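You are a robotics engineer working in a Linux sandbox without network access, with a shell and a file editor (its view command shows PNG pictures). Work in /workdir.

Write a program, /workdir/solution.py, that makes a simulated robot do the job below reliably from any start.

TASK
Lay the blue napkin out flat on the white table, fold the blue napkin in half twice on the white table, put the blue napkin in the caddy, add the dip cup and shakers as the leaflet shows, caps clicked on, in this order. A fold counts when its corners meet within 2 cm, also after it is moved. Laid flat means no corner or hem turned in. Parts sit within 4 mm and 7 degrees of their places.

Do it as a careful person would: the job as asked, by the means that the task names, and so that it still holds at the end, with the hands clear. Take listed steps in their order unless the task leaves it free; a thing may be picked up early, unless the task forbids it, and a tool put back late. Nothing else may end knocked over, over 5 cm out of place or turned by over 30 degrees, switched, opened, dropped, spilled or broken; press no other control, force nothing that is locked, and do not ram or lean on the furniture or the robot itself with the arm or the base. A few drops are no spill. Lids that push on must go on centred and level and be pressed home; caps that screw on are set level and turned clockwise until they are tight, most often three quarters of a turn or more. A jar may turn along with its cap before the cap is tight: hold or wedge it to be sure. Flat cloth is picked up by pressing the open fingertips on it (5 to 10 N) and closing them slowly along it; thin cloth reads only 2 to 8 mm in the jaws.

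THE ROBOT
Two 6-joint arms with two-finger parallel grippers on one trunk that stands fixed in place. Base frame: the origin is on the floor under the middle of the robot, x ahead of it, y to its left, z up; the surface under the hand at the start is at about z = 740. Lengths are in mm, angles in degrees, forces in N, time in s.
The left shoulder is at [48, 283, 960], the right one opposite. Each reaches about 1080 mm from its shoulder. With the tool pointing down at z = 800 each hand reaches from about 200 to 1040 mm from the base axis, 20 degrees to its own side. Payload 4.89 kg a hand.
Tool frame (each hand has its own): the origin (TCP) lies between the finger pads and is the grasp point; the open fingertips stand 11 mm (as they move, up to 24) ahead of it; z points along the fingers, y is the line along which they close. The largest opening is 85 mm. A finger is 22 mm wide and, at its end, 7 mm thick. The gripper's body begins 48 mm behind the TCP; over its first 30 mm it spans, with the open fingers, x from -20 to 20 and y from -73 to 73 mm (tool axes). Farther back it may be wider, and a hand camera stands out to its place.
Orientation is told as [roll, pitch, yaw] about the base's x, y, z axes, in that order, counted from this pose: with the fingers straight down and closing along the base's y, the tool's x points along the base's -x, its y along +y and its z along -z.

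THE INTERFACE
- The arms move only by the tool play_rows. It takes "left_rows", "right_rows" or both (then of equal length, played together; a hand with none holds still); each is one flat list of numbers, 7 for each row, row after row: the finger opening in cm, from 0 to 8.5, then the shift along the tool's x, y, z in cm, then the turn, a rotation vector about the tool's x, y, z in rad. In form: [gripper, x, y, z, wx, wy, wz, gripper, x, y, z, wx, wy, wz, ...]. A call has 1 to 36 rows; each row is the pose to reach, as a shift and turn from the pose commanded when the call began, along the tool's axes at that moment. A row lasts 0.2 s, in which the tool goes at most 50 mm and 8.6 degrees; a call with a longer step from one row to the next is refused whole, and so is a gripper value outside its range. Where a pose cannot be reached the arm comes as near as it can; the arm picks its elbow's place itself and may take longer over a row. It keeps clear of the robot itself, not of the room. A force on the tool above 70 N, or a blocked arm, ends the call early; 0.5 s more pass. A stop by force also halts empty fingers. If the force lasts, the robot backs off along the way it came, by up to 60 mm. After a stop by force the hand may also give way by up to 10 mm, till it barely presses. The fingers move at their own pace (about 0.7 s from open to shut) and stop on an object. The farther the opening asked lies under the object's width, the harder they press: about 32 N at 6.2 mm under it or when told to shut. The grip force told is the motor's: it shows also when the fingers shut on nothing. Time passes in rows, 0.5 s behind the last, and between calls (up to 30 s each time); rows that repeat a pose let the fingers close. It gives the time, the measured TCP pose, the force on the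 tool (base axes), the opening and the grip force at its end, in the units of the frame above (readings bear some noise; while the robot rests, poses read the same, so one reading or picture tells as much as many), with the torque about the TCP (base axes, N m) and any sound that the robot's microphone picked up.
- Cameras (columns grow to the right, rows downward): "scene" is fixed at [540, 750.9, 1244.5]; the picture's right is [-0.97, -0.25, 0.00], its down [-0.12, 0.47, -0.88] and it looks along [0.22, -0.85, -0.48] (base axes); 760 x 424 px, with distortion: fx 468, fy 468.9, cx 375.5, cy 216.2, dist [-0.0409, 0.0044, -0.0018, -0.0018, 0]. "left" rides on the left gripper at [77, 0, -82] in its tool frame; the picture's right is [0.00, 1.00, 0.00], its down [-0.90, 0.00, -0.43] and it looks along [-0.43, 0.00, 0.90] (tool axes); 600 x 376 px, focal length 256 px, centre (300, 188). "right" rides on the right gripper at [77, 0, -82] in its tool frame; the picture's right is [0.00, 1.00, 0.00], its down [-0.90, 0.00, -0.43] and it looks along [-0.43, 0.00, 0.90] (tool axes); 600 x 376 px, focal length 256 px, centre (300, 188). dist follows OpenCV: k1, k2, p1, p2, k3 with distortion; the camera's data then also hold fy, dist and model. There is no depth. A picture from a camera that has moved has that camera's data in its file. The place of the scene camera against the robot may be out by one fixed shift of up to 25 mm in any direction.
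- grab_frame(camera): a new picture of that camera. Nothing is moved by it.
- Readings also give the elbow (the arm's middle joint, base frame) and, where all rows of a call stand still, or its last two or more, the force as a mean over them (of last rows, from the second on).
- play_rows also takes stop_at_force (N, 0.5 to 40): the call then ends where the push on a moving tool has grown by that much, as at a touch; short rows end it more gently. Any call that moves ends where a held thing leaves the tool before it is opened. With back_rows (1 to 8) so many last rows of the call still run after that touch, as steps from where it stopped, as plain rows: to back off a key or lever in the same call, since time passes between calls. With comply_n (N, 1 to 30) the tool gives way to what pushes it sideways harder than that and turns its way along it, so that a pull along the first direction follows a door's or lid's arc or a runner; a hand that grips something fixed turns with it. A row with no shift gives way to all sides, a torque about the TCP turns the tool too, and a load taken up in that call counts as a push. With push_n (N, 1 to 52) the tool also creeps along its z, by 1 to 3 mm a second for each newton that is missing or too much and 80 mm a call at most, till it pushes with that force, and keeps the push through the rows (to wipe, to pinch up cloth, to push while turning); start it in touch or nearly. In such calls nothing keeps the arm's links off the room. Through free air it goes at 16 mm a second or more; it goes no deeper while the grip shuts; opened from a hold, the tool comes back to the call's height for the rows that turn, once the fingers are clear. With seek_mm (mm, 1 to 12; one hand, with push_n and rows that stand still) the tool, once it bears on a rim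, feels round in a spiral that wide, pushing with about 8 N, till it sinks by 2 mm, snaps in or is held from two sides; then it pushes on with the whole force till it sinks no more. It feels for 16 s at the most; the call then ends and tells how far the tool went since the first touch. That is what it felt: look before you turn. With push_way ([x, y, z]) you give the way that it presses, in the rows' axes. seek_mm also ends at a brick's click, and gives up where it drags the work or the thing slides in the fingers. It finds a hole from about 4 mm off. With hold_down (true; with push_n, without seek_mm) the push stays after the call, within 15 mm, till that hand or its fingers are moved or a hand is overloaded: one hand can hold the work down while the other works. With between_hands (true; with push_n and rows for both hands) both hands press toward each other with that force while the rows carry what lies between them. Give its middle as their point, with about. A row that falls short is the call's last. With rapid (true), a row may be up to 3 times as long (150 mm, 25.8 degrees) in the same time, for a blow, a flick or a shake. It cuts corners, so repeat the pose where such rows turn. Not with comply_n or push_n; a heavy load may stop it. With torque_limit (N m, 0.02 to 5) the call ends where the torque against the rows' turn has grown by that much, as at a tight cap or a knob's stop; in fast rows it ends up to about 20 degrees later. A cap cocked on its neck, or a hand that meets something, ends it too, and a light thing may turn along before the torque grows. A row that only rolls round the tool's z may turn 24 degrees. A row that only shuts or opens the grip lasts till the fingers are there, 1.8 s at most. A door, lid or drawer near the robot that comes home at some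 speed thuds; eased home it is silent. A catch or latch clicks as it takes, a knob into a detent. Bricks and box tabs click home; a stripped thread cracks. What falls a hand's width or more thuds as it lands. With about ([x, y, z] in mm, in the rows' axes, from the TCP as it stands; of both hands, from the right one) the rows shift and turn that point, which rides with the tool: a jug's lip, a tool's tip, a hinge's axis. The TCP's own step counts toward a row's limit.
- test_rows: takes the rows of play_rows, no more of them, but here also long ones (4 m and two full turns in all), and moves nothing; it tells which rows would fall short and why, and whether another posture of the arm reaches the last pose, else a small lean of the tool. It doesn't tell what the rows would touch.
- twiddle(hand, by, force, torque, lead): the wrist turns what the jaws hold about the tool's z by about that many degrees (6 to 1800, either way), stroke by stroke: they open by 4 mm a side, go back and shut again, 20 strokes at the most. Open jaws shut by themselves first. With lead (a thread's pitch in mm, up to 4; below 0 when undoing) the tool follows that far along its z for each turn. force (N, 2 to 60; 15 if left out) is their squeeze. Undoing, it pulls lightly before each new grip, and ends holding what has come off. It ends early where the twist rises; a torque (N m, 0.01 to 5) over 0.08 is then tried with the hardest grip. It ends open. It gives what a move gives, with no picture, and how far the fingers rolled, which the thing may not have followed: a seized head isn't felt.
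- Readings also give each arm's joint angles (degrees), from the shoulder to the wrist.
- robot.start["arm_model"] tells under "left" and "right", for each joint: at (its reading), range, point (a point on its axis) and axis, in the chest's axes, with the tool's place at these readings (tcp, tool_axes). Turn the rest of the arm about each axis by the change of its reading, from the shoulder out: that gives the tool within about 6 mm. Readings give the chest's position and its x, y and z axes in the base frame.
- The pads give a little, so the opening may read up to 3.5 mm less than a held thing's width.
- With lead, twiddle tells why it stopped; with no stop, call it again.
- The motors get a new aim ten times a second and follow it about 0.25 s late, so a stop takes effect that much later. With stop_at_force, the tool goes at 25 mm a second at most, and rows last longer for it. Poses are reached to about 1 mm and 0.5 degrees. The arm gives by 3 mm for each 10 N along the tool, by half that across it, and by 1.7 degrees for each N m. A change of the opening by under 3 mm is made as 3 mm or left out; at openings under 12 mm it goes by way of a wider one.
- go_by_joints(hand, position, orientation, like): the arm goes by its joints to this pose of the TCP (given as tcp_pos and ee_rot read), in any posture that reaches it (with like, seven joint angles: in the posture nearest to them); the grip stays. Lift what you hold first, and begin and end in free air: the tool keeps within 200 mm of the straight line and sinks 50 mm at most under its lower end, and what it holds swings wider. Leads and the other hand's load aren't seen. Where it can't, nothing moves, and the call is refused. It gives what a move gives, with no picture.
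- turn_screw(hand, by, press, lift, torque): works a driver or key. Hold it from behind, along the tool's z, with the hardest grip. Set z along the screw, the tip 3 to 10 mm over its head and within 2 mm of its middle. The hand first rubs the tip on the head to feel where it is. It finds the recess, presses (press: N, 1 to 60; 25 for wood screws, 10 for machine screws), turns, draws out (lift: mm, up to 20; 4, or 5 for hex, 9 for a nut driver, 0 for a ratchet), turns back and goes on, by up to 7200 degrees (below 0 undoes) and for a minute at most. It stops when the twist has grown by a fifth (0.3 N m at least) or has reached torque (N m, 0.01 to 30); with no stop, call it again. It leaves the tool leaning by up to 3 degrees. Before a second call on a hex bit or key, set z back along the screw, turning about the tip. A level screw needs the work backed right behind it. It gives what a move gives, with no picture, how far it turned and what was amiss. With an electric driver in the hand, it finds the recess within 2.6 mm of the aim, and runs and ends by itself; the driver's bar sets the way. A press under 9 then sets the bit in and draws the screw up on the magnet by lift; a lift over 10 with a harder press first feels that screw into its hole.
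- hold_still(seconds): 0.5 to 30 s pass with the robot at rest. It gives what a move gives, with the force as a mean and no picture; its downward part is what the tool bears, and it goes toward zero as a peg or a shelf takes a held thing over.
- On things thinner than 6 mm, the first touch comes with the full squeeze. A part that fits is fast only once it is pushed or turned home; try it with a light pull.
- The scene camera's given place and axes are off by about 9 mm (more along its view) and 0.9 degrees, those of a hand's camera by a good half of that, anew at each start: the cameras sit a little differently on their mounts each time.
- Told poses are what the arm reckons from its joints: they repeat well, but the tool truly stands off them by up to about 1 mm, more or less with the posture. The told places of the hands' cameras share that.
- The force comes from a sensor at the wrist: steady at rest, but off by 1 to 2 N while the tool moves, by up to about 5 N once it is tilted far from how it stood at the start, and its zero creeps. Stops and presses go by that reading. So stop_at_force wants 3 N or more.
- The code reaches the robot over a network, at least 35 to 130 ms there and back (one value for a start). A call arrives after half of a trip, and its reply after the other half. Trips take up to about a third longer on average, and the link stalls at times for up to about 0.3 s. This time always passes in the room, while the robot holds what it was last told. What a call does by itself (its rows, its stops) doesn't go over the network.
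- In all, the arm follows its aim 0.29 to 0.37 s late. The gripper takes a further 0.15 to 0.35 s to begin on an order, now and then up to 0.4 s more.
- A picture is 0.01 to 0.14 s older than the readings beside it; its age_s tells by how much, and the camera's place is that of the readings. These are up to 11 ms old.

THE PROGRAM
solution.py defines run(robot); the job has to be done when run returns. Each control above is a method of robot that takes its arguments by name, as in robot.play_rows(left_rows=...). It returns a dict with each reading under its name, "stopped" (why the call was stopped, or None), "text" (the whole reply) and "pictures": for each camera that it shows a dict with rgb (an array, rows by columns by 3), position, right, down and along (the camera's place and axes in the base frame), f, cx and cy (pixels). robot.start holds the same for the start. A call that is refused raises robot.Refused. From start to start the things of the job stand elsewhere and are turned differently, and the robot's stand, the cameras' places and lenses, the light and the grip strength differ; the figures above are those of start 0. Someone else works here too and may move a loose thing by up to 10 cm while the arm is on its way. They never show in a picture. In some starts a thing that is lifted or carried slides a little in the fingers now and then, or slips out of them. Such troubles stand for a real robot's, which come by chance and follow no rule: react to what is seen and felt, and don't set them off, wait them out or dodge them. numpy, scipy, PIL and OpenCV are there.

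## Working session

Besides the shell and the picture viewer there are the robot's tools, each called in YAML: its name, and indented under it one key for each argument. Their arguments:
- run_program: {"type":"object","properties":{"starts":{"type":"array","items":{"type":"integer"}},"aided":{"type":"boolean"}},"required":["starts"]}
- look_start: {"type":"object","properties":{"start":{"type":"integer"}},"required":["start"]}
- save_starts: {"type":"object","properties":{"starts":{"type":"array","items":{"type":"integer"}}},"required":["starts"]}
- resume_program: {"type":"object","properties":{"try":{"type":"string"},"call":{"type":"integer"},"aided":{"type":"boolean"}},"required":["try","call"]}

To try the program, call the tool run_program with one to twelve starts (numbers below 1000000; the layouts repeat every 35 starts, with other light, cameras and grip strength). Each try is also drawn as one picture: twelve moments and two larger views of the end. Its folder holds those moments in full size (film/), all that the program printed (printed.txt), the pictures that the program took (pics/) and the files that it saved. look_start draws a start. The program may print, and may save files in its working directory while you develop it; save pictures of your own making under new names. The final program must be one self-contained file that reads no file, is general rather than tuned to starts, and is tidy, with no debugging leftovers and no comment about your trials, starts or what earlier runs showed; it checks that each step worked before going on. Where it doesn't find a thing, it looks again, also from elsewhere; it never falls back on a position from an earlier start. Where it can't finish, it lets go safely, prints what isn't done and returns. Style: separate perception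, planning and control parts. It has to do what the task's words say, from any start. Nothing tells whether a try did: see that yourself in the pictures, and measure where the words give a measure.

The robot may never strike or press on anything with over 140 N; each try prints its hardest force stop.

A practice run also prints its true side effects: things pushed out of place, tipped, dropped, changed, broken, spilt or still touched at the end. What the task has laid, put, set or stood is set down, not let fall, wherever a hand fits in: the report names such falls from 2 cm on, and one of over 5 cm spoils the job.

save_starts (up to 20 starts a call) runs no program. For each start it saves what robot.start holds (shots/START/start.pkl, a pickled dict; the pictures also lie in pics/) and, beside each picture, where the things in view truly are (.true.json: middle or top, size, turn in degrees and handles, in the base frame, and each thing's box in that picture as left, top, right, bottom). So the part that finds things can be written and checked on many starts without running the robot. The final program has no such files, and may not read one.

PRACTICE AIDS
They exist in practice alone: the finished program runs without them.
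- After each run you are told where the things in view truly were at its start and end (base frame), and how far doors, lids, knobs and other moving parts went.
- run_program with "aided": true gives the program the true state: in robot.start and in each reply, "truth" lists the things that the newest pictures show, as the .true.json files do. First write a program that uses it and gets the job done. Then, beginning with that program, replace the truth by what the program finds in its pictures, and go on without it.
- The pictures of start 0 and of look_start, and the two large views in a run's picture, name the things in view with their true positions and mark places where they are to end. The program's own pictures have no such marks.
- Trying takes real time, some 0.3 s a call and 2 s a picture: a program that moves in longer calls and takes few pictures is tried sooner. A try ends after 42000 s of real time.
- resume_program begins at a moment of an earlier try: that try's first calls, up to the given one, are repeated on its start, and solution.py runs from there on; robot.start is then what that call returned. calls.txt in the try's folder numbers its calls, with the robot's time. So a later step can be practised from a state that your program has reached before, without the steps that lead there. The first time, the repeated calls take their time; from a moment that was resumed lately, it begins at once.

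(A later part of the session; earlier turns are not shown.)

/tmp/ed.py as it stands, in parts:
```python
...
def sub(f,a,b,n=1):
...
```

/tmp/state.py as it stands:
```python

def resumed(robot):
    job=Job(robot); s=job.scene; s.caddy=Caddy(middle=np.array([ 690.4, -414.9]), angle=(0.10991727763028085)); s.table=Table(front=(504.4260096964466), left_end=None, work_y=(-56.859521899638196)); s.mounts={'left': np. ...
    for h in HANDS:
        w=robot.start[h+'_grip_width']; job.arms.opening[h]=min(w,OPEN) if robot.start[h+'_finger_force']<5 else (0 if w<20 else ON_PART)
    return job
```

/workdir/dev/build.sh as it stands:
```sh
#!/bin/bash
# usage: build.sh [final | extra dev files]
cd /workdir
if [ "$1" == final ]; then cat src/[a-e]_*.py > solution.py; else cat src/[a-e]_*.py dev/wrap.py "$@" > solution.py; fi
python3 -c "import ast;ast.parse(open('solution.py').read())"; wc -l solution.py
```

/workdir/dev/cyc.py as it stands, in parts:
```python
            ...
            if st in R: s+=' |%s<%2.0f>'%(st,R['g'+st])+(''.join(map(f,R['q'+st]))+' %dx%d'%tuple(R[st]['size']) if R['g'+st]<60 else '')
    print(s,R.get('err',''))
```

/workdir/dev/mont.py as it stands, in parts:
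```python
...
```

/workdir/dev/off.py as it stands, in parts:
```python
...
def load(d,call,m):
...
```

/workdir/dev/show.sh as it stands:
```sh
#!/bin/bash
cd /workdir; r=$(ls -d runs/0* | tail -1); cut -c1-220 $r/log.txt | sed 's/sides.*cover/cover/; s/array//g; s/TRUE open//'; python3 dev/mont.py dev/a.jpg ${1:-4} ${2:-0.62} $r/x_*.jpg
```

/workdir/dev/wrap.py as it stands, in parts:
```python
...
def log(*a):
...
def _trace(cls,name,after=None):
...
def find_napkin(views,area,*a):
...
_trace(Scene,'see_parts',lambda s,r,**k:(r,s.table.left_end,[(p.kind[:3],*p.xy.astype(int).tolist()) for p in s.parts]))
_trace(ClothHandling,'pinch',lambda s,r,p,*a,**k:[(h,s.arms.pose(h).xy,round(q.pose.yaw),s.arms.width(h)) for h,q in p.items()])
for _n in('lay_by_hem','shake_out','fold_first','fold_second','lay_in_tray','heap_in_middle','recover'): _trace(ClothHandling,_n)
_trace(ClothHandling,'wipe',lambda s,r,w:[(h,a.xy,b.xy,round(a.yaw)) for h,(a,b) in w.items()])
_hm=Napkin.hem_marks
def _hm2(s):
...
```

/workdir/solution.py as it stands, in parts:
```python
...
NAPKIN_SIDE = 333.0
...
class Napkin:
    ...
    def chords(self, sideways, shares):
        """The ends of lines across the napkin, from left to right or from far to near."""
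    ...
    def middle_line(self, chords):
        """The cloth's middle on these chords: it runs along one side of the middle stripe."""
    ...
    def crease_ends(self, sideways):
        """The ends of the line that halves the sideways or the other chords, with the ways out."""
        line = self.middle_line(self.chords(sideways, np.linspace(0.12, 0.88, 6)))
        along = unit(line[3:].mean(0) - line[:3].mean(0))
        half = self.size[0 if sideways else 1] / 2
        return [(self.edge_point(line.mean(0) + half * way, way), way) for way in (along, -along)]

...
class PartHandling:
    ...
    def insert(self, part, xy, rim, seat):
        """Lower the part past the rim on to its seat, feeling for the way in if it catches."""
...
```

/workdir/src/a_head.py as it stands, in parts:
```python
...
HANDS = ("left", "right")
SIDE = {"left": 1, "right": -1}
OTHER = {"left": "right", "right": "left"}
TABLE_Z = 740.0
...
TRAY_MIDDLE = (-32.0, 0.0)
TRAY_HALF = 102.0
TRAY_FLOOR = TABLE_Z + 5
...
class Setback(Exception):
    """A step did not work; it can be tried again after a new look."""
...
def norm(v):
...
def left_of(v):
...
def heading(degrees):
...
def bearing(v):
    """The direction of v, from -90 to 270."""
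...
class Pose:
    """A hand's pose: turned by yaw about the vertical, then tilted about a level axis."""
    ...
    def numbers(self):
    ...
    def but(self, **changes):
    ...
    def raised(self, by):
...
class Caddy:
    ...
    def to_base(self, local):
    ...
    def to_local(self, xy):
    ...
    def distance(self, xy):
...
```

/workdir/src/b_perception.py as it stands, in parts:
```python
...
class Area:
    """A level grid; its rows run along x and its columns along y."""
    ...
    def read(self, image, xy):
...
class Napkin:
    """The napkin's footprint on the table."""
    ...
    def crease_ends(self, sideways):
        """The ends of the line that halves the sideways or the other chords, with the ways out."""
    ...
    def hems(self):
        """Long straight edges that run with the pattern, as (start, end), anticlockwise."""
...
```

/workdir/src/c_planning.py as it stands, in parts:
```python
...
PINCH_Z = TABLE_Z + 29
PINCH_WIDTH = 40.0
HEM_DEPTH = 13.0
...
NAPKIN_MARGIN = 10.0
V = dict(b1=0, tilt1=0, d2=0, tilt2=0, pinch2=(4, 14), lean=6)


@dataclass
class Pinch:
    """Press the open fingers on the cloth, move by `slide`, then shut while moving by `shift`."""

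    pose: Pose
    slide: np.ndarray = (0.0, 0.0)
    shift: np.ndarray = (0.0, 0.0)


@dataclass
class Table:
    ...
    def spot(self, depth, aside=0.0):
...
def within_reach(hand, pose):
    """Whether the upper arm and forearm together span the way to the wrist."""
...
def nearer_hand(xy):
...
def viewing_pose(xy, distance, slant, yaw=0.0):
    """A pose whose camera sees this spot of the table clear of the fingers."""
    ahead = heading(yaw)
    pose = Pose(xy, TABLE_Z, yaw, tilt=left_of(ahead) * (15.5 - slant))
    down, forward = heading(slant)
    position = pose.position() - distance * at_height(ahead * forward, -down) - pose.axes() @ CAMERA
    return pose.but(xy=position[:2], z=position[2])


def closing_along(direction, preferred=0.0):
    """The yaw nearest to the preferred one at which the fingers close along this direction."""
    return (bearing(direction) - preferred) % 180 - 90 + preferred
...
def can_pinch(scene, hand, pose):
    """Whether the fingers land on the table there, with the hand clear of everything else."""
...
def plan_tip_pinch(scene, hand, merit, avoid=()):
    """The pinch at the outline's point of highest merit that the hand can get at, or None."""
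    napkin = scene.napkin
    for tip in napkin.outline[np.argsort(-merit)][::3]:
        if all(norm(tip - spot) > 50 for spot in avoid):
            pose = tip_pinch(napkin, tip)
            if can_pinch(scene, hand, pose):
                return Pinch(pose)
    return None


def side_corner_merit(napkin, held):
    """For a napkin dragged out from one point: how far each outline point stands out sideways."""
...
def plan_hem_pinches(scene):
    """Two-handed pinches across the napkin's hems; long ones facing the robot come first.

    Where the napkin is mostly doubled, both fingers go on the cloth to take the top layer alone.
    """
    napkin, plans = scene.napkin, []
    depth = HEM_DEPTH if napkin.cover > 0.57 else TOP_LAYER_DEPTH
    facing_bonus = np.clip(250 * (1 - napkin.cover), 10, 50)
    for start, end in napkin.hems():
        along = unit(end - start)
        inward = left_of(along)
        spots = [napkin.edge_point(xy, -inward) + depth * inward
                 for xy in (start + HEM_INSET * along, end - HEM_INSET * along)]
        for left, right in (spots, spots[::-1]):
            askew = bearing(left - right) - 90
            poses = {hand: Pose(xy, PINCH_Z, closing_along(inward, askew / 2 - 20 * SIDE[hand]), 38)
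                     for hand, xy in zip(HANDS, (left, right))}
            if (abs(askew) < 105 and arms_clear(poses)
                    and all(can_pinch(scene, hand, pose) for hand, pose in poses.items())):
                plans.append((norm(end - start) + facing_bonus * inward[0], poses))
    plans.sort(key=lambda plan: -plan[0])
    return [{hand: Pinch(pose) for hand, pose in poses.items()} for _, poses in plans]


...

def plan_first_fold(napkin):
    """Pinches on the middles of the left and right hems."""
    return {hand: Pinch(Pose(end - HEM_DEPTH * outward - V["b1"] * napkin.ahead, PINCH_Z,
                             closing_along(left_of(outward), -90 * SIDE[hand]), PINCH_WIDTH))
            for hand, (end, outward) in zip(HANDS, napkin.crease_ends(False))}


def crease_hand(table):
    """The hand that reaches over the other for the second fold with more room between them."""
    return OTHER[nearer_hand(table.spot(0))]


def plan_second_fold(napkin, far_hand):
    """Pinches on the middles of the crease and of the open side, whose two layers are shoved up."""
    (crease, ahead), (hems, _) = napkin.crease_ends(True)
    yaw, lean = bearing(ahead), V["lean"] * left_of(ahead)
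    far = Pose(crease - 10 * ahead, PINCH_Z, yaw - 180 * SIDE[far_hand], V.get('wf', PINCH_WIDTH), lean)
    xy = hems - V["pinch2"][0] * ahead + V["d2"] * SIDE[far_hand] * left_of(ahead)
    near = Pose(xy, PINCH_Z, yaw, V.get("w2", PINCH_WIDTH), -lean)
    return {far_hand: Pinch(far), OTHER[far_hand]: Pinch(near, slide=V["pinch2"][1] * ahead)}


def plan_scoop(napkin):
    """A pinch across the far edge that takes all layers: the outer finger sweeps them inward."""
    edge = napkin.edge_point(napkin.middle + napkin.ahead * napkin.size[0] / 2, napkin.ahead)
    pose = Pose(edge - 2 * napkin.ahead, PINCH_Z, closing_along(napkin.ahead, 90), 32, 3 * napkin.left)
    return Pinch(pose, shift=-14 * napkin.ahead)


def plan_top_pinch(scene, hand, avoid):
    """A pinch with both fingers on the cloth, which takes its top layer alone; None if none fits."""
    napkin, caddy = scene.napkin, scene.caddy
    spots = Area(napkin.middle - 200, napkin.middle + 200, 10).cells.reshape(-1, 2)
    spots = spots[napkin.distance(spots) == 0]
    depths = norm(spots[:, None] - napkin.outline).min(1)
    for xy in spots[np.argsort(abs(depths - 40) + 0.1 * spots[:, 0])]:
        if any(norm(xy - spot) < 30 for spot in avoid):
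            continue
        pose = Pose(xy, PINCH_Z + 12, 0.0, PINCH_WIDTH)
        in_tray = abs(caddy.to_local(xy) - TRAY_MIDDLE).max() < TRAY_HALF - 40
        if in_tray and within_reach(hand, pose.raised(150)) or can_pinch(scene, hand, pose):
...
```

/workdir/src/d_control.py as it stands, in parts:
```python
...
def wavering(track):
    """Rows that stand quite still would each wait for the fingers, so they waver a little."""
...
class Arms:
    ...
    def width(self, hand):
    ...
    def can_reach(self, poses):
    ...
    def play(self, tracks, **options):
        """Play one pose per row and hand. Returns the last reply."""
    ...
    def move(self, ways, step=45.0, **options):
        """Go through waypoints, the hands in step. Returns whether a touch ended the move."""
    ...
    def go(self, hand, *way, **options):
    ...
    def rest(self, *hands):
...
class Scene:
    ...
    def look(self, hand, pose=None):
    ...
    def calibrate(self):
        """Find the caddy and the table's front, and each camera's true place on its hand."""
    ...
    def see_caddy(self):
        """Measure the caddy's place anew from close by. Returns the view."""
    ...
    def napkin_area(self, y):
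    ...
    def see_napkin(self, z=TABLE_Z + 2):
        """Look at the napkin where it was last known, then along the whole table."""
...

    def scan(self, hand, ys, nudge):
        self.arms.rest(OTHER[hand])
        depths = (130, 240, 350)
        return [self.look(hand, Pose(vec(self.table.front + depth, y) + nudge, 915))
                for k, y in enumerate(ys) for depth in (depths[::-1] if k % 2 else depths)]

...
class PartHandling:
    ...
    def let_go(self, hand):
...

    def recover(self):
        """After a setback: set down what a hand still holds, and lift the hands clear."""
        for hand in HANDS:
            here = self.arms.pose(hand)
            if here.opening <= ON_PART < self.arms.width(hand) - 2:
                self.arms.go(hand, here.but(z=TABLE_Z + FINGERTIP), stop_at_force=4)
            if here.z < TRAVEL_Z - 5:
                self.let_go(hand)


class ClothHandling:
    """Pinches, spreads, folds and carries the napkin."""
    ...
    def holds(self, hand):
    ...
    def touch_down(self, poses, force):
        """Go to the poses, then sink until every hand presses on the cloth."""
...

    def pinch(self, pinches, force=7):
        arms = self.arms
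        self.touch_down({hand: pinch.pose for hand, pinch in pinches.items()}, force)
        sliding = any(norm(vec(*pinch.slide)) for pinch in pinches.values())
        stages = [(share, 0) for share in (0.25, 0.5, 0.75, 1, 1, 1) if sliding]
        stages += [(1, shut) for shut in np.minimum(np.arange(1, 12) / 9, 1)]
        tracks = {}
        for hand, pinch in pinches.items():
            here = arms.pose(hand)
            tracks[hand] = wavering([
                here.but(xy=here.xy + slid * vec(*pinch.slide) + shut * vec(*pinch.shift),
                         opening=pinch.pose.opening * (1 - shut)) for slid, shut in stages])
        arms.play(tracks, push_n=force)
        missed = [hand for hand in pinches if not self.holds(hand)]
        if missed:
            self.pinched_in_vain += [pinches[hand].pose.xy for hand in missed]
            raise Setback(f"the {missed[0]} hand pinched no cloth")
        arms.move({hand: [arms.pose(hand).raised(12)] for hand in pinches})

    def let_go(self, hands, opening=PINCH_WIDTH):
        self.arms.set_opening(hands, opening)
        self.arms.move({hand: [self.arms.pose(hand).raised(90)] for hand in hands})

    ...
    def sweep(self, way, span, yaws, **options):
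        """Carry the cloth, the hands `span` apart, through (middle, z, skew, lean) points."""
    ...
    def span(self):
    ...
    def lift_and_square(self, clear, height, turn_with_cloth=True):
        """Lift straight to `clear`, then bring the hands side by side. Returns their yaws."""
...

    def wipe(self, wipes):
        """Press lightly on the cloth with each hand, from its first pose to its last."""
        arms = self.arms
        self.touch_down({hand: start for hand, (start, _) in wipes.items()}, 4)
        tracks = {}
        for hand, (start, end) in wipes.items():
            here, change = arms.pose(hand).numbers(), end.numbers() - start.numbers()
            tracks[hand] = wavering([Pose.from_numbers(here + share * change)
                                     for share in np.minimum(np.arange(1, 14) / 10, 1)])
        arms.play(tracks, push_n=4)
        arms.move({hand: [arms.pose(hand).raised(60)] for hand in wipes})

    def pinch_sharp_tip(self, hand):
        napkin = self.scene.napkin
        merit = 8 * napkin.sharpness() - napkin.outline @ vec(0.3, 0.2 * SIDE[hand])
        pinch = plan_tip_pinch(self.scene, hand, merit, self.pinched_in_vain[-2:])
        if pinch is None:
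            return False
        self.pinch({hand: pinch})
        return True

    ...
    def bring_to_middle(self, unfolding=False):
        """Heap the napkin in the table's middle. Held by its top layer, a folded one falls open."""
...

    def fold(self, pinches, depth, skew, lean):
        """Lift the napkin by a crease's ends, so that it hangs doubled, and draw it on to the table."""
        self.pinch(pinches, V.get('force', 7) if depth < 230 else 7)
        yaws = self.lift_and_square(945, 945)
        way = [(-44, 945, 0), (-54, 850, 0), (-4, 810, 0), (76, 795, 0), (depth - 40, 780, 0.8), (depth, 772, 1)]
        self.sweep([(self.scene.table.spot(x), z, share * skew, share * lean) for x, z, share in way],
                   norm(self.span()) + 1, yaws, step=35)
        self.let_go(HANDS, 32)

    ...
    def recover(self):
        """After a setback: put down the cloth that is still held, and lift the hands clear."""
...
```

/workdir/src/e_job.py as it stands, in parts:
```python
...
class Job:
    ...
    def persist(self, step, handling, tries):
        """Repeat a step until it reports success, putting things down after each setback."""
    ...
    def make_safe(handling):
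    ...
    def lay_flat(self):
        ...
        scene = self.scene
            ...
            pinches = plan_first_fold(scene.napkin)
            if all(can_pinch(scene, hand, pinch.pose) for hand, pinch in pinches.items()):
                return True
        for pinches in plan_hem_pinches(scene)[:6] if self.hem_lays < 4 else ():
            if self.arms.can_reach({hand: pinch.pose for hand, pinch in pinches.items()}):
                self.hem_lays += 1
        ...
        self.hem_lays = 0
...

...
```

```bash
cd /workdir; r=$(ls -d runs/0* | tail -1); grep -v note: $r/log.txt | cut -c1-200; grep note: $r/log.txt | cut -c1-220 | head -3; grep -h calibrate runs/038*/log.txt | sed 's/.*Table(/Table(/; s/ {.*//' 
```

```text
[369 c5 5s] -200 [(40, 'ok'), (45, 'ok'), (50, 'ok'), (55, 'NO')]
[371 c10 6s] -140 [(40, 'ok'), (45, 'ok'), (50, 'ok'), (55, 'NO')]
[372 c15 8s] -100 [(40, 'ok'), (45, 'ok'), (50, 'ok'), (55, 'NO')]
[373 c20 9s] -60 [(40, 'ok'), (45, 'ok'), (50, 'ok'), (55, 'NO')]
[374 c25 10s] -20 [(40, 'ok'), (45, 'ok'), (50, 'ok'), (55, 'ok')]
[375 c30 11s] 20 [(40, 'ok'), (45, 'ok'), (50, 'ok'), (55, 'ok')]
[377 c35 12s] 60 [(40, 'ok'), (45, 'ok'), (50, 'ok'), (55, 'ok')]
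[378 c40 13s] 100 [(40, 'ok'), (45, 'ok'), (50, 'ok'), (55, 'ok')]
[378 c40 13s] END TRUE open 0.26 top 765 K [[576, -136, 741], [580, -133, 742], [591, -123, 741], [587, -113, 741]] near [5, 5, 11, 11] max 25
[369 c5 5s]    note: test_rows right hand would fall short: row 2, 3 (row 2: the arm would meet the robot's body; short by 13.0 mm and 0.0 degrees; another posture of the arm reaches the last pose)
[371 c10 6s]    note: test_rows right hand would fall short: row 2, 3 (row 2: the arm would meet the robot's body; short by 10.0 mm and 0.0 degrees; another posture of the arm reaches the last pose)
[372 c15 8s]    note: test_rows right hand would fall short: row 2 (row 2: the arm would meet the robot's body; short by 7.0 mm and 0.0 degrees; another posture of the arm reaches the last pose)
Table(front=np.float64(502.7530901608661), left_end=None, work_y=np.float64(-7.2572741427227925))
Table(front=np.float64(503.0595029284027), left_end=None, work_y=np.float64(-107.35125049786978))
Table(front=np.float64(502.70724310768674), left_end=None, work_y=np.float64(-7.035297944059494))
Table(front=np.float64(503.07007884298207), left_end=None, work_y=np.float64(92.41927088813077))
Table(front=np.float64(504.4260096964466), left_end=None, work_y=np.float64(-56.859521899638196))
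Table(front=np.float64(501.8030077893874), left_end=None, work_y=np.float64(-57.354530361125114))
Table(front=np.float64(503.17181979005125), left_end=None, work_y=np.float64(-7.742728991721208))
Table(front=np.float64(502.6917619127927), left_end=None, work_y=np.float64(-6.963403165012892))
Table(front=np.float64(503.4297174048179), left_end=None, work_y=np.float64(-7.071020548713193))
Table(front=np.float64(502.5081050461764), left_end=None, work_y=np.float64(-57.58022651669353))
Table(front=np.float64(503.55097724387394), left_end=None, work_y=np.float64(42.803387436603316))
Table(front=np.float64(503.89556032959035), left_end=None, work_y=np.float64(42.92523480760627))
```

```bash
cd /workdir; cp -r src dev/src_047; cat dev/ed.py; python3 - <<'E'
exec(open('/workdir/dev/ed.py').read())
sub(C,'V = dict(b1=0, tilt1=0, d2=0, tilt2=0, pinch2=(4, 14), lean=6)\n','OVERHANG = 26.0\nEDGE_SLANT = 48.0\nV = dict(w2=72, wf=72, depth=9, tilt2=0, release=32, tiltT=0, force=9)\n')
sub(C,'''@dataclass
class Pinch:
    """Press the open fingers on the cloth, move by `slide`, then shut while moving by `shift`."""

    pose: Pose
    slide: np.ndarray = (0.0, 0.0)
    shift: np.ndarray = (0.0, 0.0)


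''','')
sub(C,'return Pinch(pose)\n    return None\n\n\ndef side_corner','return pose\n    return None\n\n\ndef side_corner')
sub(C,'''    return [{hand: Pinch(pose) for hand, pose in poses.items()} for _, poses in plans]''','''    return [poses for _, poses in plans]''')
s=open(C).read()
i=s.index('def plan_first_fold'); 
s=s[:i]+'''def plan_first_fold(napkin):
    """Pinches on the middles of the left and right hems."""
    return {hand: Pose(end - HEM_DEPTH * outward, PINCH_Z,
                       closing_along(left_of(outward), -90 * SIDE[hand]), PINCH_WIDTH)
            for hand, (end, outward) in zip(HANDS, napkin.crease_ends(False))}


def crease_hand(table):
    """The hand that reaches over the other for the second fold with more room between them."""
    return OTHER[nearer_hand(table.spot(0))]


def plan_second_fold(napkin, far_hand):
    """Pinches on the middles of the crease and of the open side, wide enough for both layers."""
    (crease, ahead), (hems, _) = napkin.crease_ends(True)
    yaw, lean = bearing(ahead), 6 * left_of(ahead)
    return {far_hand: Pose(crease - 10 * ahead, PINCH_Z, yaw - 180 * SIDE[far_hand], V["wf"], lean),
            OTHER[far_hand]: Pose(hems + V["depth"] * ahead, PINCH_Z, yaw, V["w2"], -lean)}


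def plan_turn_about(napkin, table):
    """Pressed fingers turn the folded napkin about and slide its last crease over the table's edge."""
    start = Pose(napkin.middle, PINCH_Z - 4, bearing(napkin.ahead) + 90, 80)
    turned = start.but(xy=table.spot(135), yaw=-90.0)
    return start, turned, turned.but(xy=table.spot(napkin.size[0] / 2 - OVERHANG))


def plan_edge_grip(table):
    """The way in for a slanted hand, with one finger over and one under the overhanging crease."""
    down, forward = heading(EDGE_SLANT)
    near, grip = (Pose(table.spot(-6 - back * forward), TABLE_Z + 4 + back * down, -90.0, 60,
                       (0.0, -EDGE_SLANT)) for back in (59, 24))
    return near.raised(70), near, grip


def plan_top_pinch(scene, hand, avoid):
    """A pinch with both fingers on the cloth, which takes its top layer alone; None if none fits."""
    napkin, caddy = scene.napkin, scene.caddy
    spots = Area(napkin.middle - 200, napkin.middle + 200, 10).cells.reshape(-1, 2)
    spots = spots[napkin.distance(spots) == 0]
    depths = norm(spots[:, None] - napkin.outline).min(1)
    for xy in spots[np.argsort(abs(depths - 40) + 0.1 * spots[:, 0])]:
        if any(norm(xy - spot) < 30 for spot in avoid):
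            continue
        pose = Pose(xy, PINCH_Z + 12, 0.0, 30)
        in_tray = abs(caddy.to_local(xy) - TRAY_MIDDLE).max() < TRAY_HALF - 40
        if in_tray and within_reach(hand, pose.raised(150)) or can_pinch(scene, hand, pose):
            return pose
    return None


'''
open(C,'w').write(s)
s=open(D).read()
i=s.index('    def pinch(self, pinches, force=7):'); j=s.index('    def let_go(self, hands, opening=PINCH_WIDTH):')
s=s[:i]+'''    def shut(self, hands, **options):
        """Shut the fingers slowly, and check that they hold cloth."""
        poses = {hand: self.arms.pose(hand) for hand in hands}
        shares = np.maximum(np.arange(8, -3, -1) / 9, 0)
        self.arms.play({hand: wavering([pose.but(opening=pose.opening * share) for share in shares])
                        for hand, pose in poses.items()}, **options)
        missed = [hand for hand in hands if not self.holds(hand)]
        if missed:
            self.pinched_in_vain += [poses[hand].xy for hand in missed]
            raise Setback(f"the {missed[0]} hand pinched no cloth")

    def pinch(self, poses, force=7):
        self.touch_down(poses, force)
        self.shut(poses, push_n=force)
        self.arms.move({hand: [self.arms.pose(hand).raised(12)] for hand in poses})

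'''+s[j:]
i=s.index('    def wipe(self, wipes):'); j=s.index('    def pinch_sharp_tip')
s=s[:i]+'''    def wipe(self, ways):
        """Press lightly on the cloth with each hand, from its way's first pose to its last."""
        arms = self.arms
        self.touch_down({hand: way[0] for hand, way in ways.items()}, 4)
        for changes in np.diff([[pose.numbers() for pose in way] for way in ways.values()], axis=1).swapaxes(0, 1):
            count = max(10, int(abs(changes[:, 3]).max() / 6))
            shares = np.minimum(np.arange(1, count + 4) / count, 1)[:, None]
            rows = {hand: arms.pose(hand).numbers() + shares * change for hand, change in zip(ways, changes)}
            arms.play({hand: wavering(map(Pose.from_numbers, rows[hand])) for hand in ways}, push_n=4)
        arms.move({hand: [arms.pose(hand).raised(60)] for hand in ways})

'''+s[j:]
i=s.index('    def fold(self, pinches'); j=s.index('    def recover(self):\n        """After a setback: put down the cloth')
s=s[:i]+'''    def fold(self, depth, skew=0, lean=0, release=32):
        """Lift the napkin by a crease's ends, so that it hangs doubled, and draw it on to the table."""
        yaws = self.lift_and_square(945, 945)
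        way = [(-44, 945, 0), (-54, 850, 0), (-4, 810, 0), (76, 795, 0), (depth - 40, 780, 0.8), (depth, 772, 1)]
        self.sweep([(self.scene.table.spot(x), z, share * skew, share * lean) for x, z, share in way],
                   norm(self.span()) + 1, yaws, step=35)
        self.let_go(HANDS, release)

    def fold_first(self):
        self.pinch(plan_first_fold(self.scene.napkin))
        self.fold(235, 10 * SIDE[crease_hand(self.scene.table)])

    def fold_second(self):
        self.pinch(plan_second_fold(self.scene.napkin, crease_hand(self.scene.table)), V["force"])
        self.fold(200, 0, V["tilt2"], V["release"])

    def take_by_crease(self):
        """Slide the folded napkin's last crease over the table's edge and take it by its faces."""
        arms, table = self.arms, self.scene.table
        self.wipe({"right": plan_turn_about(self.scene.napkin, table)})
        *approach, grip = plan_edge_grip(table)
        arms.go("right", *approach)
        if arms.go("right", grip, stop_at_force=6):
            raise Setback("the fingers met something at the table's edge")
        self.shut(["right"])
        here = arms.pose("right")
        arms.go("right", *[Pose(here.xy + (ahead, 0), z, here.yaw, 0, (0.0, -slant)) for ahead, z, slant in
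                           ((15, here.z + 60, EDGE_SLANT), (50, 900, 15), (40, 950, 0))], step=30)

    def lay_in_tray(self):
        """Draw the hanging napkin over the caddy's near wall into the tray."""
        caddy, t = self.scene.caddy, V["tiltT"]
        way = ((-189, 950, 0), (-199, 860, 0), (-149, 815, 0), (-69, 800, t / 2), (1 + t / 3, 785, t), (34 + t / 2.5, 775 - t / 12, t))
        self.arms.go("right", *[Pose(caddy.to_base((x, 0)), z, caddy.angle - 90, 0, (0.0, lean))
                                for x, z, lean in way], step=30)
        self.let_go(["right"], 26)

'''+s[j:]
open(D,'w').write(s)
sub(D,'''            self.pinch({hand: pinch})
        return pinch is not None''','''            self.pinch({hand: pinch}, force=5)
        return pinch is not None''')
sub(D,'''    def scan(self, hand''','''    def see_folded(self, middle, z):
        """Look straight down on each corner of the twice folded napkin."""
        hand = nearer_hand(middle - (0, 60))
        self.arms.rest(OTHER[hand])
        views = [self.look(hand, viewing_pose(middle + 100 * heading(angle), 290, 0))
                 for angle in (135, 225, 315, 45)]
        self.napkin = find_napkin(views, self.napkin_area(middle[1]), z)
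        return self.napkin or self.see_napkin()

    def scan(self, hand''')
sub(J,'can_pinch(scene, hand, pinch.pose) for hand, pinch in pinches.items()','can_pinch(scene, hand, pose) for hand, pose in pinches.items()')
sub(J,'self.arms.can_reach({hand: pinch.pose for hand, pinch in pinches.items()})','self.arms.can_reach(pinches)')
W='/workdir/dev/wrap.py'
sub(W,'round(q.pose.yaw)','round(q.yaw)')
sub(W,"[(h,a.xy,b.xy,round(a.yaw)) for h,(a,b) in w.items()]","[(h,a[0].xy,a[-1].xy,round(a[0].yaw)) for h,a in w.items()]")
sub(W,"'lay_in_tray',","'lay_in_tray','take_by_crease',")
sub(W,"_hm=Napkin.hem_marks","_trace(ClothHandling,'shut',lambda s,r,hs,**k:[(h,s.arms.width(h)) for h in hs])\n_hm=Napkin.hem_marks")
E
grep -n "Pinch\b\|Pinch(" src/*.py
cat > dev/v6.py <<'E'
import json as _js, pickle as _pk
CYCLES=3
def _K():
    t=_S['truth'].get('blue napkin'); return t and t[0]['own_corners']
def _meas(n):
    _pk.dump(dict(outline=n.outline,light=n.light.astype(np.uint8),low=n.area.low),open('n_%d.pkl'%_S['n'],'wb'))
    return dict(K=_K(),call=_S['n'],cover=round(n.cover,3),size=n.size.round(1).tolist(),mid=n.middle.round(1).tolist(),ahead=n.ahead.tolist(),top=_S['truth']['blue napkin'][0]['top_z'])
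def choose(rng):
    p=lambda *o:o[rng.integers(len(o))]
    w=p(60,72)
    return dict(w2=w,wf=p(40,w),depth=p(9,14),tilt2=p(0,25),release=32,tiltT=p(0,25),force=9)
def print(*a): log('>>',*a)
_W=[]
_sh=ClothHandling.shut
def _sh2(self,hands,**k):
    _sh(self,hands,**k); _W.append({h:self.arms.width(h) for h in hands})
ClothHandling.shut=_sh2
_lg=ClothHandling.let_go
def _lg2(self,hands,*a):
    _W.append({h:self.arms.width(h) for h in hands}); _lg(self,hands,*a)
ClothHandling.let_go=_lg2
def custom(robot):
    job=Job(robot); s=job.scene; c=job.cloth; rng=np.random.default_rng(_S['key'])
    job.arms.rest(); s.calibrate(); job.persist(job.clear_work_area,job.parts,8)
    for k in range(CYCLES):
        V.update(choose(rng)); R=dict(V=dict(V)); job.hem_lays=0; n0=_S['clock']
        try:
            if k: job.persist(lambda:(s.see_napkin(),c.bring_to_middle(True),True)[2],c,4)
            job.persist(job.lay_flat,c,12); R['flat']=_meas(s.napkin); R['side']=SIDE[crease_hand(s.table)]; R['tflat']=_S['clock']-n0
            c.fold_first(); R['F1']=_meas(s.see_napkin(744))
            c.fold_second(); far=crease_hand(s.table); R['w2']=[w[h] for h in (far,OTHER[far]) for w in _W[-2:]]
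            R['F2']=_meas(s.see_folded(s.table.spot(140),746))
            if s.napkin.cover<.275 and s.napkin.size.max()<190:
                job.arms.rest('left'); s.see_caddy(); c.take_by_crease(); c.lay_in_tray(); R['wT']=[w['right'] for w in _W[-2:]]
                R['T']=_meas(s.see_folded(s.caddy.to_base(TRAY_MIDDLE),TRAY_FLOOR+6)); R['caddy']=s.caddy.middle.tolist()
        except (Setback,GiveUp) as e:
            log('>> CYCLE',e); R['err']=str(e)[:60]; job.make_safe(c)
        open('cycles.jsonl','a').write(_js.dumps(R)+'\n')
E
cat > dev/j8.py <<'E'
def custom(robot):
    job=resumed(robot); s=job.scene; c=job.cloth
    s.see_napkin(744); V.update(w2=60,wf=60,tilt2=25,tiltT=25)
    c.fold_second(); _meas(s.see_folded(s.table.spot(140),746)); log(_W)
    job.arms.rest('left'); s.see_caddy(); c.take_by_crease(); c.lay_in_tray(); log(_W)
    _meas(s.see_folded(s.caddy.to_base(TRAY_MIDDLE),TRAY_FLOOR+6))
    s.see_napkin(); c.bring_to_middle(True); s.see_napkin()
E
dev/res.sh 038_start108 dev/v6.py dev/j8.py
```

```text
import sys
def sub(f,a,b,n=1):
    p='/workdir/'+f; s=open(p).read()
    assert s.count(a)>=1,(f,a[:60])
    assert n!=1 or s.count(a)==1,('many',f,a[:60])
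    open(p,'w').write(s.replace(a,b))
def between(f,a,b,new):
    p='/workdir/'+f; s=open(p).read(); i=s.index(a); j=s.index(b,i+1) if b else len(s)
    open(p,'w').write(s[:i]+new+s[j:])
A,B,C,D,J='src/a_head.py','src/b_perception.py','src/c_planning.py','src/d_control.py','src/e_job.py'
1845 solution.pyTraceback (most recent call last):
  File "<stdin>", line 158, in <module>
  File "<string>", line 3, in sub
FileNotFoundError: [Errno 2] No such file or directory: '/workdir//workdir/dev/wrap.py'
```

resume_program:
  try: "038_start108"
  call: 148
  aided: true

```text
start 108: the program ran to its end; ended at 330 s after 10 calls; force stops 0; side effects: taster napkin is still touched; picture: runs/048_start108/film.png
truly, at the start (base frame, mm): blue napkin middle [796.0, 136.0, 757.0], its own corners [[706.0, 178.0, 741.0], [705.0, 79.0, 752.0], [851.0, 62.0, 741.0], [832.0, 231.0, 741.0]], 25% lying open; white table top [820.0, -105.0, 740.0], turned 0.0 degrees; caddy top [657.0, -415.0, 745.0], turned -90.0 degrees; salt shaker middle [846.0, 278.0, 775.0], turned 5.0 degrees; pepper shaker middle [553.0, 413.0, 775.0], turned 178.0 degrees; dip cup middle [670.0, 398.0, 762.0], turned -56.0 degrees; shaker cap middle [578.0, 220.0, 748.0], turned -108.0 degrees; shaker cap middle [607.0, 93.0, 748.0], turned 56.0 degrees
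truly, at the end (base frame, mm): blue napkin middle [656.0, -66.0, 744.0], its own corners [[559.0, 65.0, 741.0], [559.0, 55.0, 741.0], [600.0, -214.0, 742.0], [603.0, -214.0, 741.0]], 42% lying open; white table top [820.0, -105.0, 740.0], turned 0.0 degrees; salt shaker middle [846.0, 278.0, 775.0], turned 5.0 degrees; pepper shaker middle [553.0, 413.0, 775.0], turned 178.0 degrees; dip cup middle [670.0, 398.0, 762.0], turned -56.0 degrees; shaker cap middle [578.0, 269.0, 748.0], turned -108.0 degrees; shaker cap middle [673.0, 269.0, 748.0], turned 56.0 degrees; caddy leaflet middle [964.0, -237.0, 873.0], turned -84.0 degrees; caddy middle [689.0, -415.0, 754.0], turned -90.0 degrees
EXC
```

```bash
cd /workdir; r=$(ls -d runs/0* | tail -1); cut -c1-260 $r/log.txt | sed 's/sides.*cover/cover/; s/array//g; s/TRUE open//'; python3 dev/mont.py dev/a.jpg 3 0.9 $r/nap_*.jpg
```

```text
[310 c4 4s] napkin [658.2 -66.9] size [168.6 340.3] ang 10 cover 0.481  0.50 top 755 K [[554, 91, 741], [554, 81, 741], [605, -243, 741], [608, -242, 741]] near [10, 10, 3, 3] max 338
[330 c10 78s] Traceback (most recent call last):
  File "solution.py", line 1790, in run
    try: (globals().get('custom') or _run)(_R(robot))
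         ~~~~~~~~~~~~~~~~~~~~~~~~~~~~~~~~~^^^^^^^^^^^
  File "solution.py", line 1842, in custom
    c.fold_second(); _meas(s.see_folded(s.table.spot(140),746)); log(_W)
    ~~~~~~~~~~~~~^^
  File "solution.py", line 1750, in g
    r=f(self,*a,**k)
  File "solution.py", line 1497, in fold_second
    self.pinch(plan_second_fold(self.scene.napkin, crease_hand(self.scene.table)), V["force"])
    ~~~~~~~~~~^^^^^^^^^^^^^^^^^^^^^^^^^^^^^^^^^^^^^^^^^^^^^^^^^^^^^^^^^^^^^^^^^^^^^^^^^^^^^^^^
  File "solution.py", line 1751, in g
    log(name,*(after(self,r,*a,**k) if after else ()))
               ~~~~~^^^^^^^^^^^^^^^
  File "solution.py", line 1775, in <lambda>
    _trace(ClothHandling,'pinch',lambda s,r,p,*a,**k:[(h,s.arms.pose(h).xy,round(q.pose.yaw),s.arms.width(h)) for h,q in p.items()])
                                                                                 ^^^^^^
AttributeError: 'Pose' object has no attribute 'pose'

[330 c10 78s] END  0.42 top 774 K [[559, 65, 741], [559, 55, 741], [600, -214, 742], [603, -214, 741]] near [10, 10, 3, 3] max 282
```

```bash
cd /workdir; python3 - <<'E'
exec(open('/workdir/dev/ed.py').read())
W='dev/wrap.py'
sub(W,'round(q.pose.yaw)','round(q.yaw)')
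sub(W,"[(h,a.xy,b.xy,round(a.yaw)) for h,(a,b) in w.items()]","[(h,a[0].xy,a[-1].xy,round(a[0].yaw)) for h,a in w.items()]")
sub(W,"'lay_in_tray',","'lay_in_tray','take_by_crease',")
sub(W,"_hm=Napkin.hem_marks","_trace(ClothHandling,'shut',lambda s,r,hs,**k:[(h,s.arms.width(h)) for h in hs])\n_hm=Napkin.hem_marks")
E
dev/res.sh 038_start108 dev/v6.py dev/j8.py
```

```text
1846 solution.py
```

resume_program:
  try: "038_start108"
  call: 148
  aided: true

```text
start 108: the program ran to its end; ended at 451 s after 66 calls; force stops 0; side effects: none; picture: runs/049_start108/film.png
truly, at the start (base frame, mm): blue napkin middle [796.0, 136.0, 757.0], its own corners [[706.0, 178.0, 741.0], [705.0, 79.0, 752.0], [851.0, 62.0, 741.0], [832.0, 231.0, 741.0]], 25% lying open; white table top [820.0, -105.0, 740.0], turned 0.0 degrees; caddy top [657.0, -415.0, 745.0], turned -90.0 degrees; salt shaker middle [846.0, 278.0, 775.0], turned 5.0 degrees; pepper shaker middle [553.0, 413.0, 775.0], turned 178.0 degrees; dip cup middle [670.0, 398.0, 762.0], turned -56.0 degrees; shaker cap middle [578.0, 220.0, 748.0], turned -108.0 degrees; shaker cap middle [607.0, 93.0, 748.0], turned 56.0 degrees
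truly, at the end (base frame, mm): blue napkin middle [697.0, -111.0, 760.0], its own corners [[660.0, -107.0, 741.0], [772.0, -138.0, 748.0], [609.0, -82.0, 743.0], [637.0, -108.0, 745.0]], 22% lying open; white table top [820.0, -105.0, 740.0], turned 0.0 degrees; caddy top [657.0, -415.0, 745.0], turned -90.0 degrees; salt shaker middle [846.0, 278.0, 775.0], turned 5.0 degrees; pepper shaker middle [553.0, 413.0, 775.0], turned 178.0 degrees; dip cup middle [670.0, 398.0, 762.0], turned -56.0 degrees; shaker cap middle [578.0, 269.0, 748.0], turned -108.0 degrees; shaker cap middle [673.0, 269.0, 748.0], turned 56.0 degrees; caddy middle [689.0, -415.0, 754.0], turned -90.0 degrees
```

```bash
cd /workdir; r=$(ls -d runs/0* | tail -1); cut -c1-260 $r/log.txt | sed 's/sides.*cover/cover/; s/array//g; s/TRUE open//'; python3 dev/mont.py dev/a.jpg 3 0.9 $r/nap_*.jpg
```

```text
[310 c4 4s] napkin [658.1 -66.9] size [168.6 340.2] ang 10 cover 0.481  0.50 top 755 K [[554, 91, 741], [554, 81, 741], [605, -243, 741], [608, -242, 741]] near [10, 10, 3, 3] max 338
[329 c9 66s] shut ('left', 2.9) ('right', 3.2)
[329 c10 71s] pinch ('left', ([721.1, -57.5]), -171, 2.9) ('right', ([585.6, -78.9]), 9, 2.9)
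[340 c14 146s] fold_second
[354 c23 159s] napkin [635.4 -51.4] size [176.8 169.2] ang -2 cover 0.248  0.26 top 761 K [[541, -122, 741], [558, -126, 741], [563, -135, 741], [565, -131, 742]] near [17, 9, 5, 5] max 26
[354 c23 160s] [{'left': 2.9, 'right': 3.2}, {'left': 2.9, 'right': 3.2}]
[358 c25 163s] see_caddy [ 690.  -414.7] 0.03
[378 c32 234s] wipe ('right', ([635.4, -51.4]), ([566.8, -56.9]), 88)
[391 c35 285s] shut ('right', 8.5)
[394 c36 304s] take_by_crease
[404 c39 368s] lay_in_tray
[404 c39 368s] [{'left': 2.9, 'right': 3.2}, {'left': 2.9, 'right': 3.2}, {'right': 8.5}, {'right': 4.9}]
[414 c47 378s] napkin [ 654.9 -415.7] size [173. 166.] ang -0 cover 0.240  0.26 top 783 K [[567, -341, 751], [586, -353, 747], [576, -333, 751], [593, -332, 749]] near [12, 22, 12, 17] max 28
[418 c51 382s] napkin [ 653.9 -416.2] size [171. 173.] ang 0 cover 0.246  0.26 top 783 K [[567, -341, 751], [586, -353, 747], [576, -333, 751], [593, -332, 749]] near [12, 22, 12, 17] max 28
[433 c57 428s] shut ('right', 2.0)
[434 c58 434s] pinch ('right', ([ 613.7, -456.2]), 0, 2.0)
[443 c61 476s] heap_in_middle
[447 c65 480s] napkin [ 686.1 -100.6] size [176.6 195. ] ang 31 cover 0.203  0.22 top 815 K [[660, -107, 741], [772, -138, 748], [609, -82, 743], [637, -108, 745]] near [23, 116, 38, 23] max 172
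[451 c66 483s] END  0.22 top 815 K [[660, -107, 741], [772, -138, 748], [609, -82, 743], [637, -108, 745]] near [23, 116, 38, 23] max 172
```

View /workdir/dev/a.jpg

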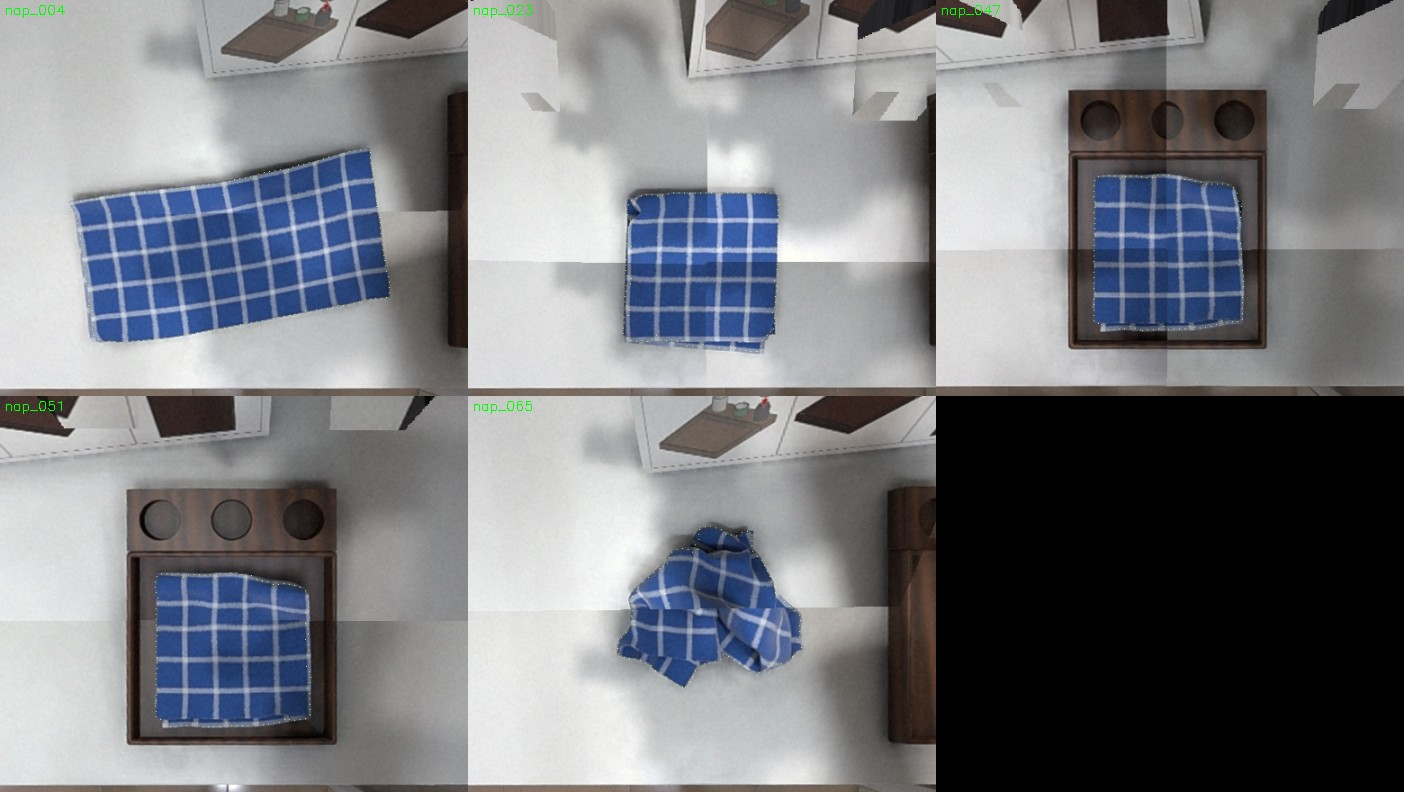

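```bash
cd /workdir; python3 - <<'E'
exec(open('/workdir/dev/ed.py').read())
sub(B,'''        line = self.middle_line(self.chords(sideways, np.linspace(0.12, 0.88, 6)))
''','''        chords = self.chords(sideways, np.linspace(0.12, 0.88, 6))
        line = self.middle_line(chords)
        if self.cover < 0.6:
            # Layers that are shifted against each other share the error if the outline is halved.
            uncurled = norm(chords[:, 1] - chords[:, 0]) > NAPKIN_SIDE
            line[uncurled] = chords[uncurled].mean(1)
''')
sub('dev/v6.py',"c.fold_first(); R['F1']","R['p1']={h:p.xy.tolist() for h,p in plan_first_fold(s.napkin).items()}; c.fold_first(); R['F1']")
sub('dev/v6.py',"c.fold_second(); far=crease_hand(s.table);","far=crease_hand(s.table); R['p2']=[p.xy.tolist() for p in plan_second_fold(s.napkin,far).values()]; c.fold_second();")
sub('dev/cyc.py',"    print(s,R.get('err',''))","    print(s,*R.get('w2',[]),'/',*R.get('wT',[]),R.get('err',''))")
E
dev/build.sh dev/v6.py; python3 - <<'E'
import pickle,glob,sys
sys.path.insert(0,'/workdir'); import os; os.chdir('/tmp')
exec(open('/workdir/solution.py').read())
d=pickle.load(open(glob.glob('/workdir/runs/049*/n_23.pkl')[0],'rb')); print({k:v.shape for k,v in d.items()})
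A_=Area((495,-480),(1040,360)); m=np.zeros(A_.cells.shape[:2],np.uint8); m[60:228,250:590]=1
n=Napkin(A_,m,np.sin(A_.cells[...,1]*2*np.pi/33.2)*20+100); print(n.cover,n.crease_ends(True),plan_second_fold(n,'left'))
E
```

```text
1837 solution.py
```

```bash
tail -3 /tmp/log.txt | cut -c1-600
```

```text
[0 c0 0s] >> {'outline': (679, 2), 'light': (549, 840), 'low': (2,)}
[0 c0 0s] >> 0.5105375645916187 [(array([722. , -60.5]), array([1., 0.])), (array([555. , -60.5]), array([-1., -0.]))] {'left': Pose(xy=array([712. , -60.5]), z=769.0, yaw=np.float64(-180.0), opening=72, tilt=array([-0.,  6.])), 'right': Pose(xy=array([564. , -60.5]), z=769.0, yaw=np.float64(0.0), opening=72, tilt=array([ 0., -6.]))}
```

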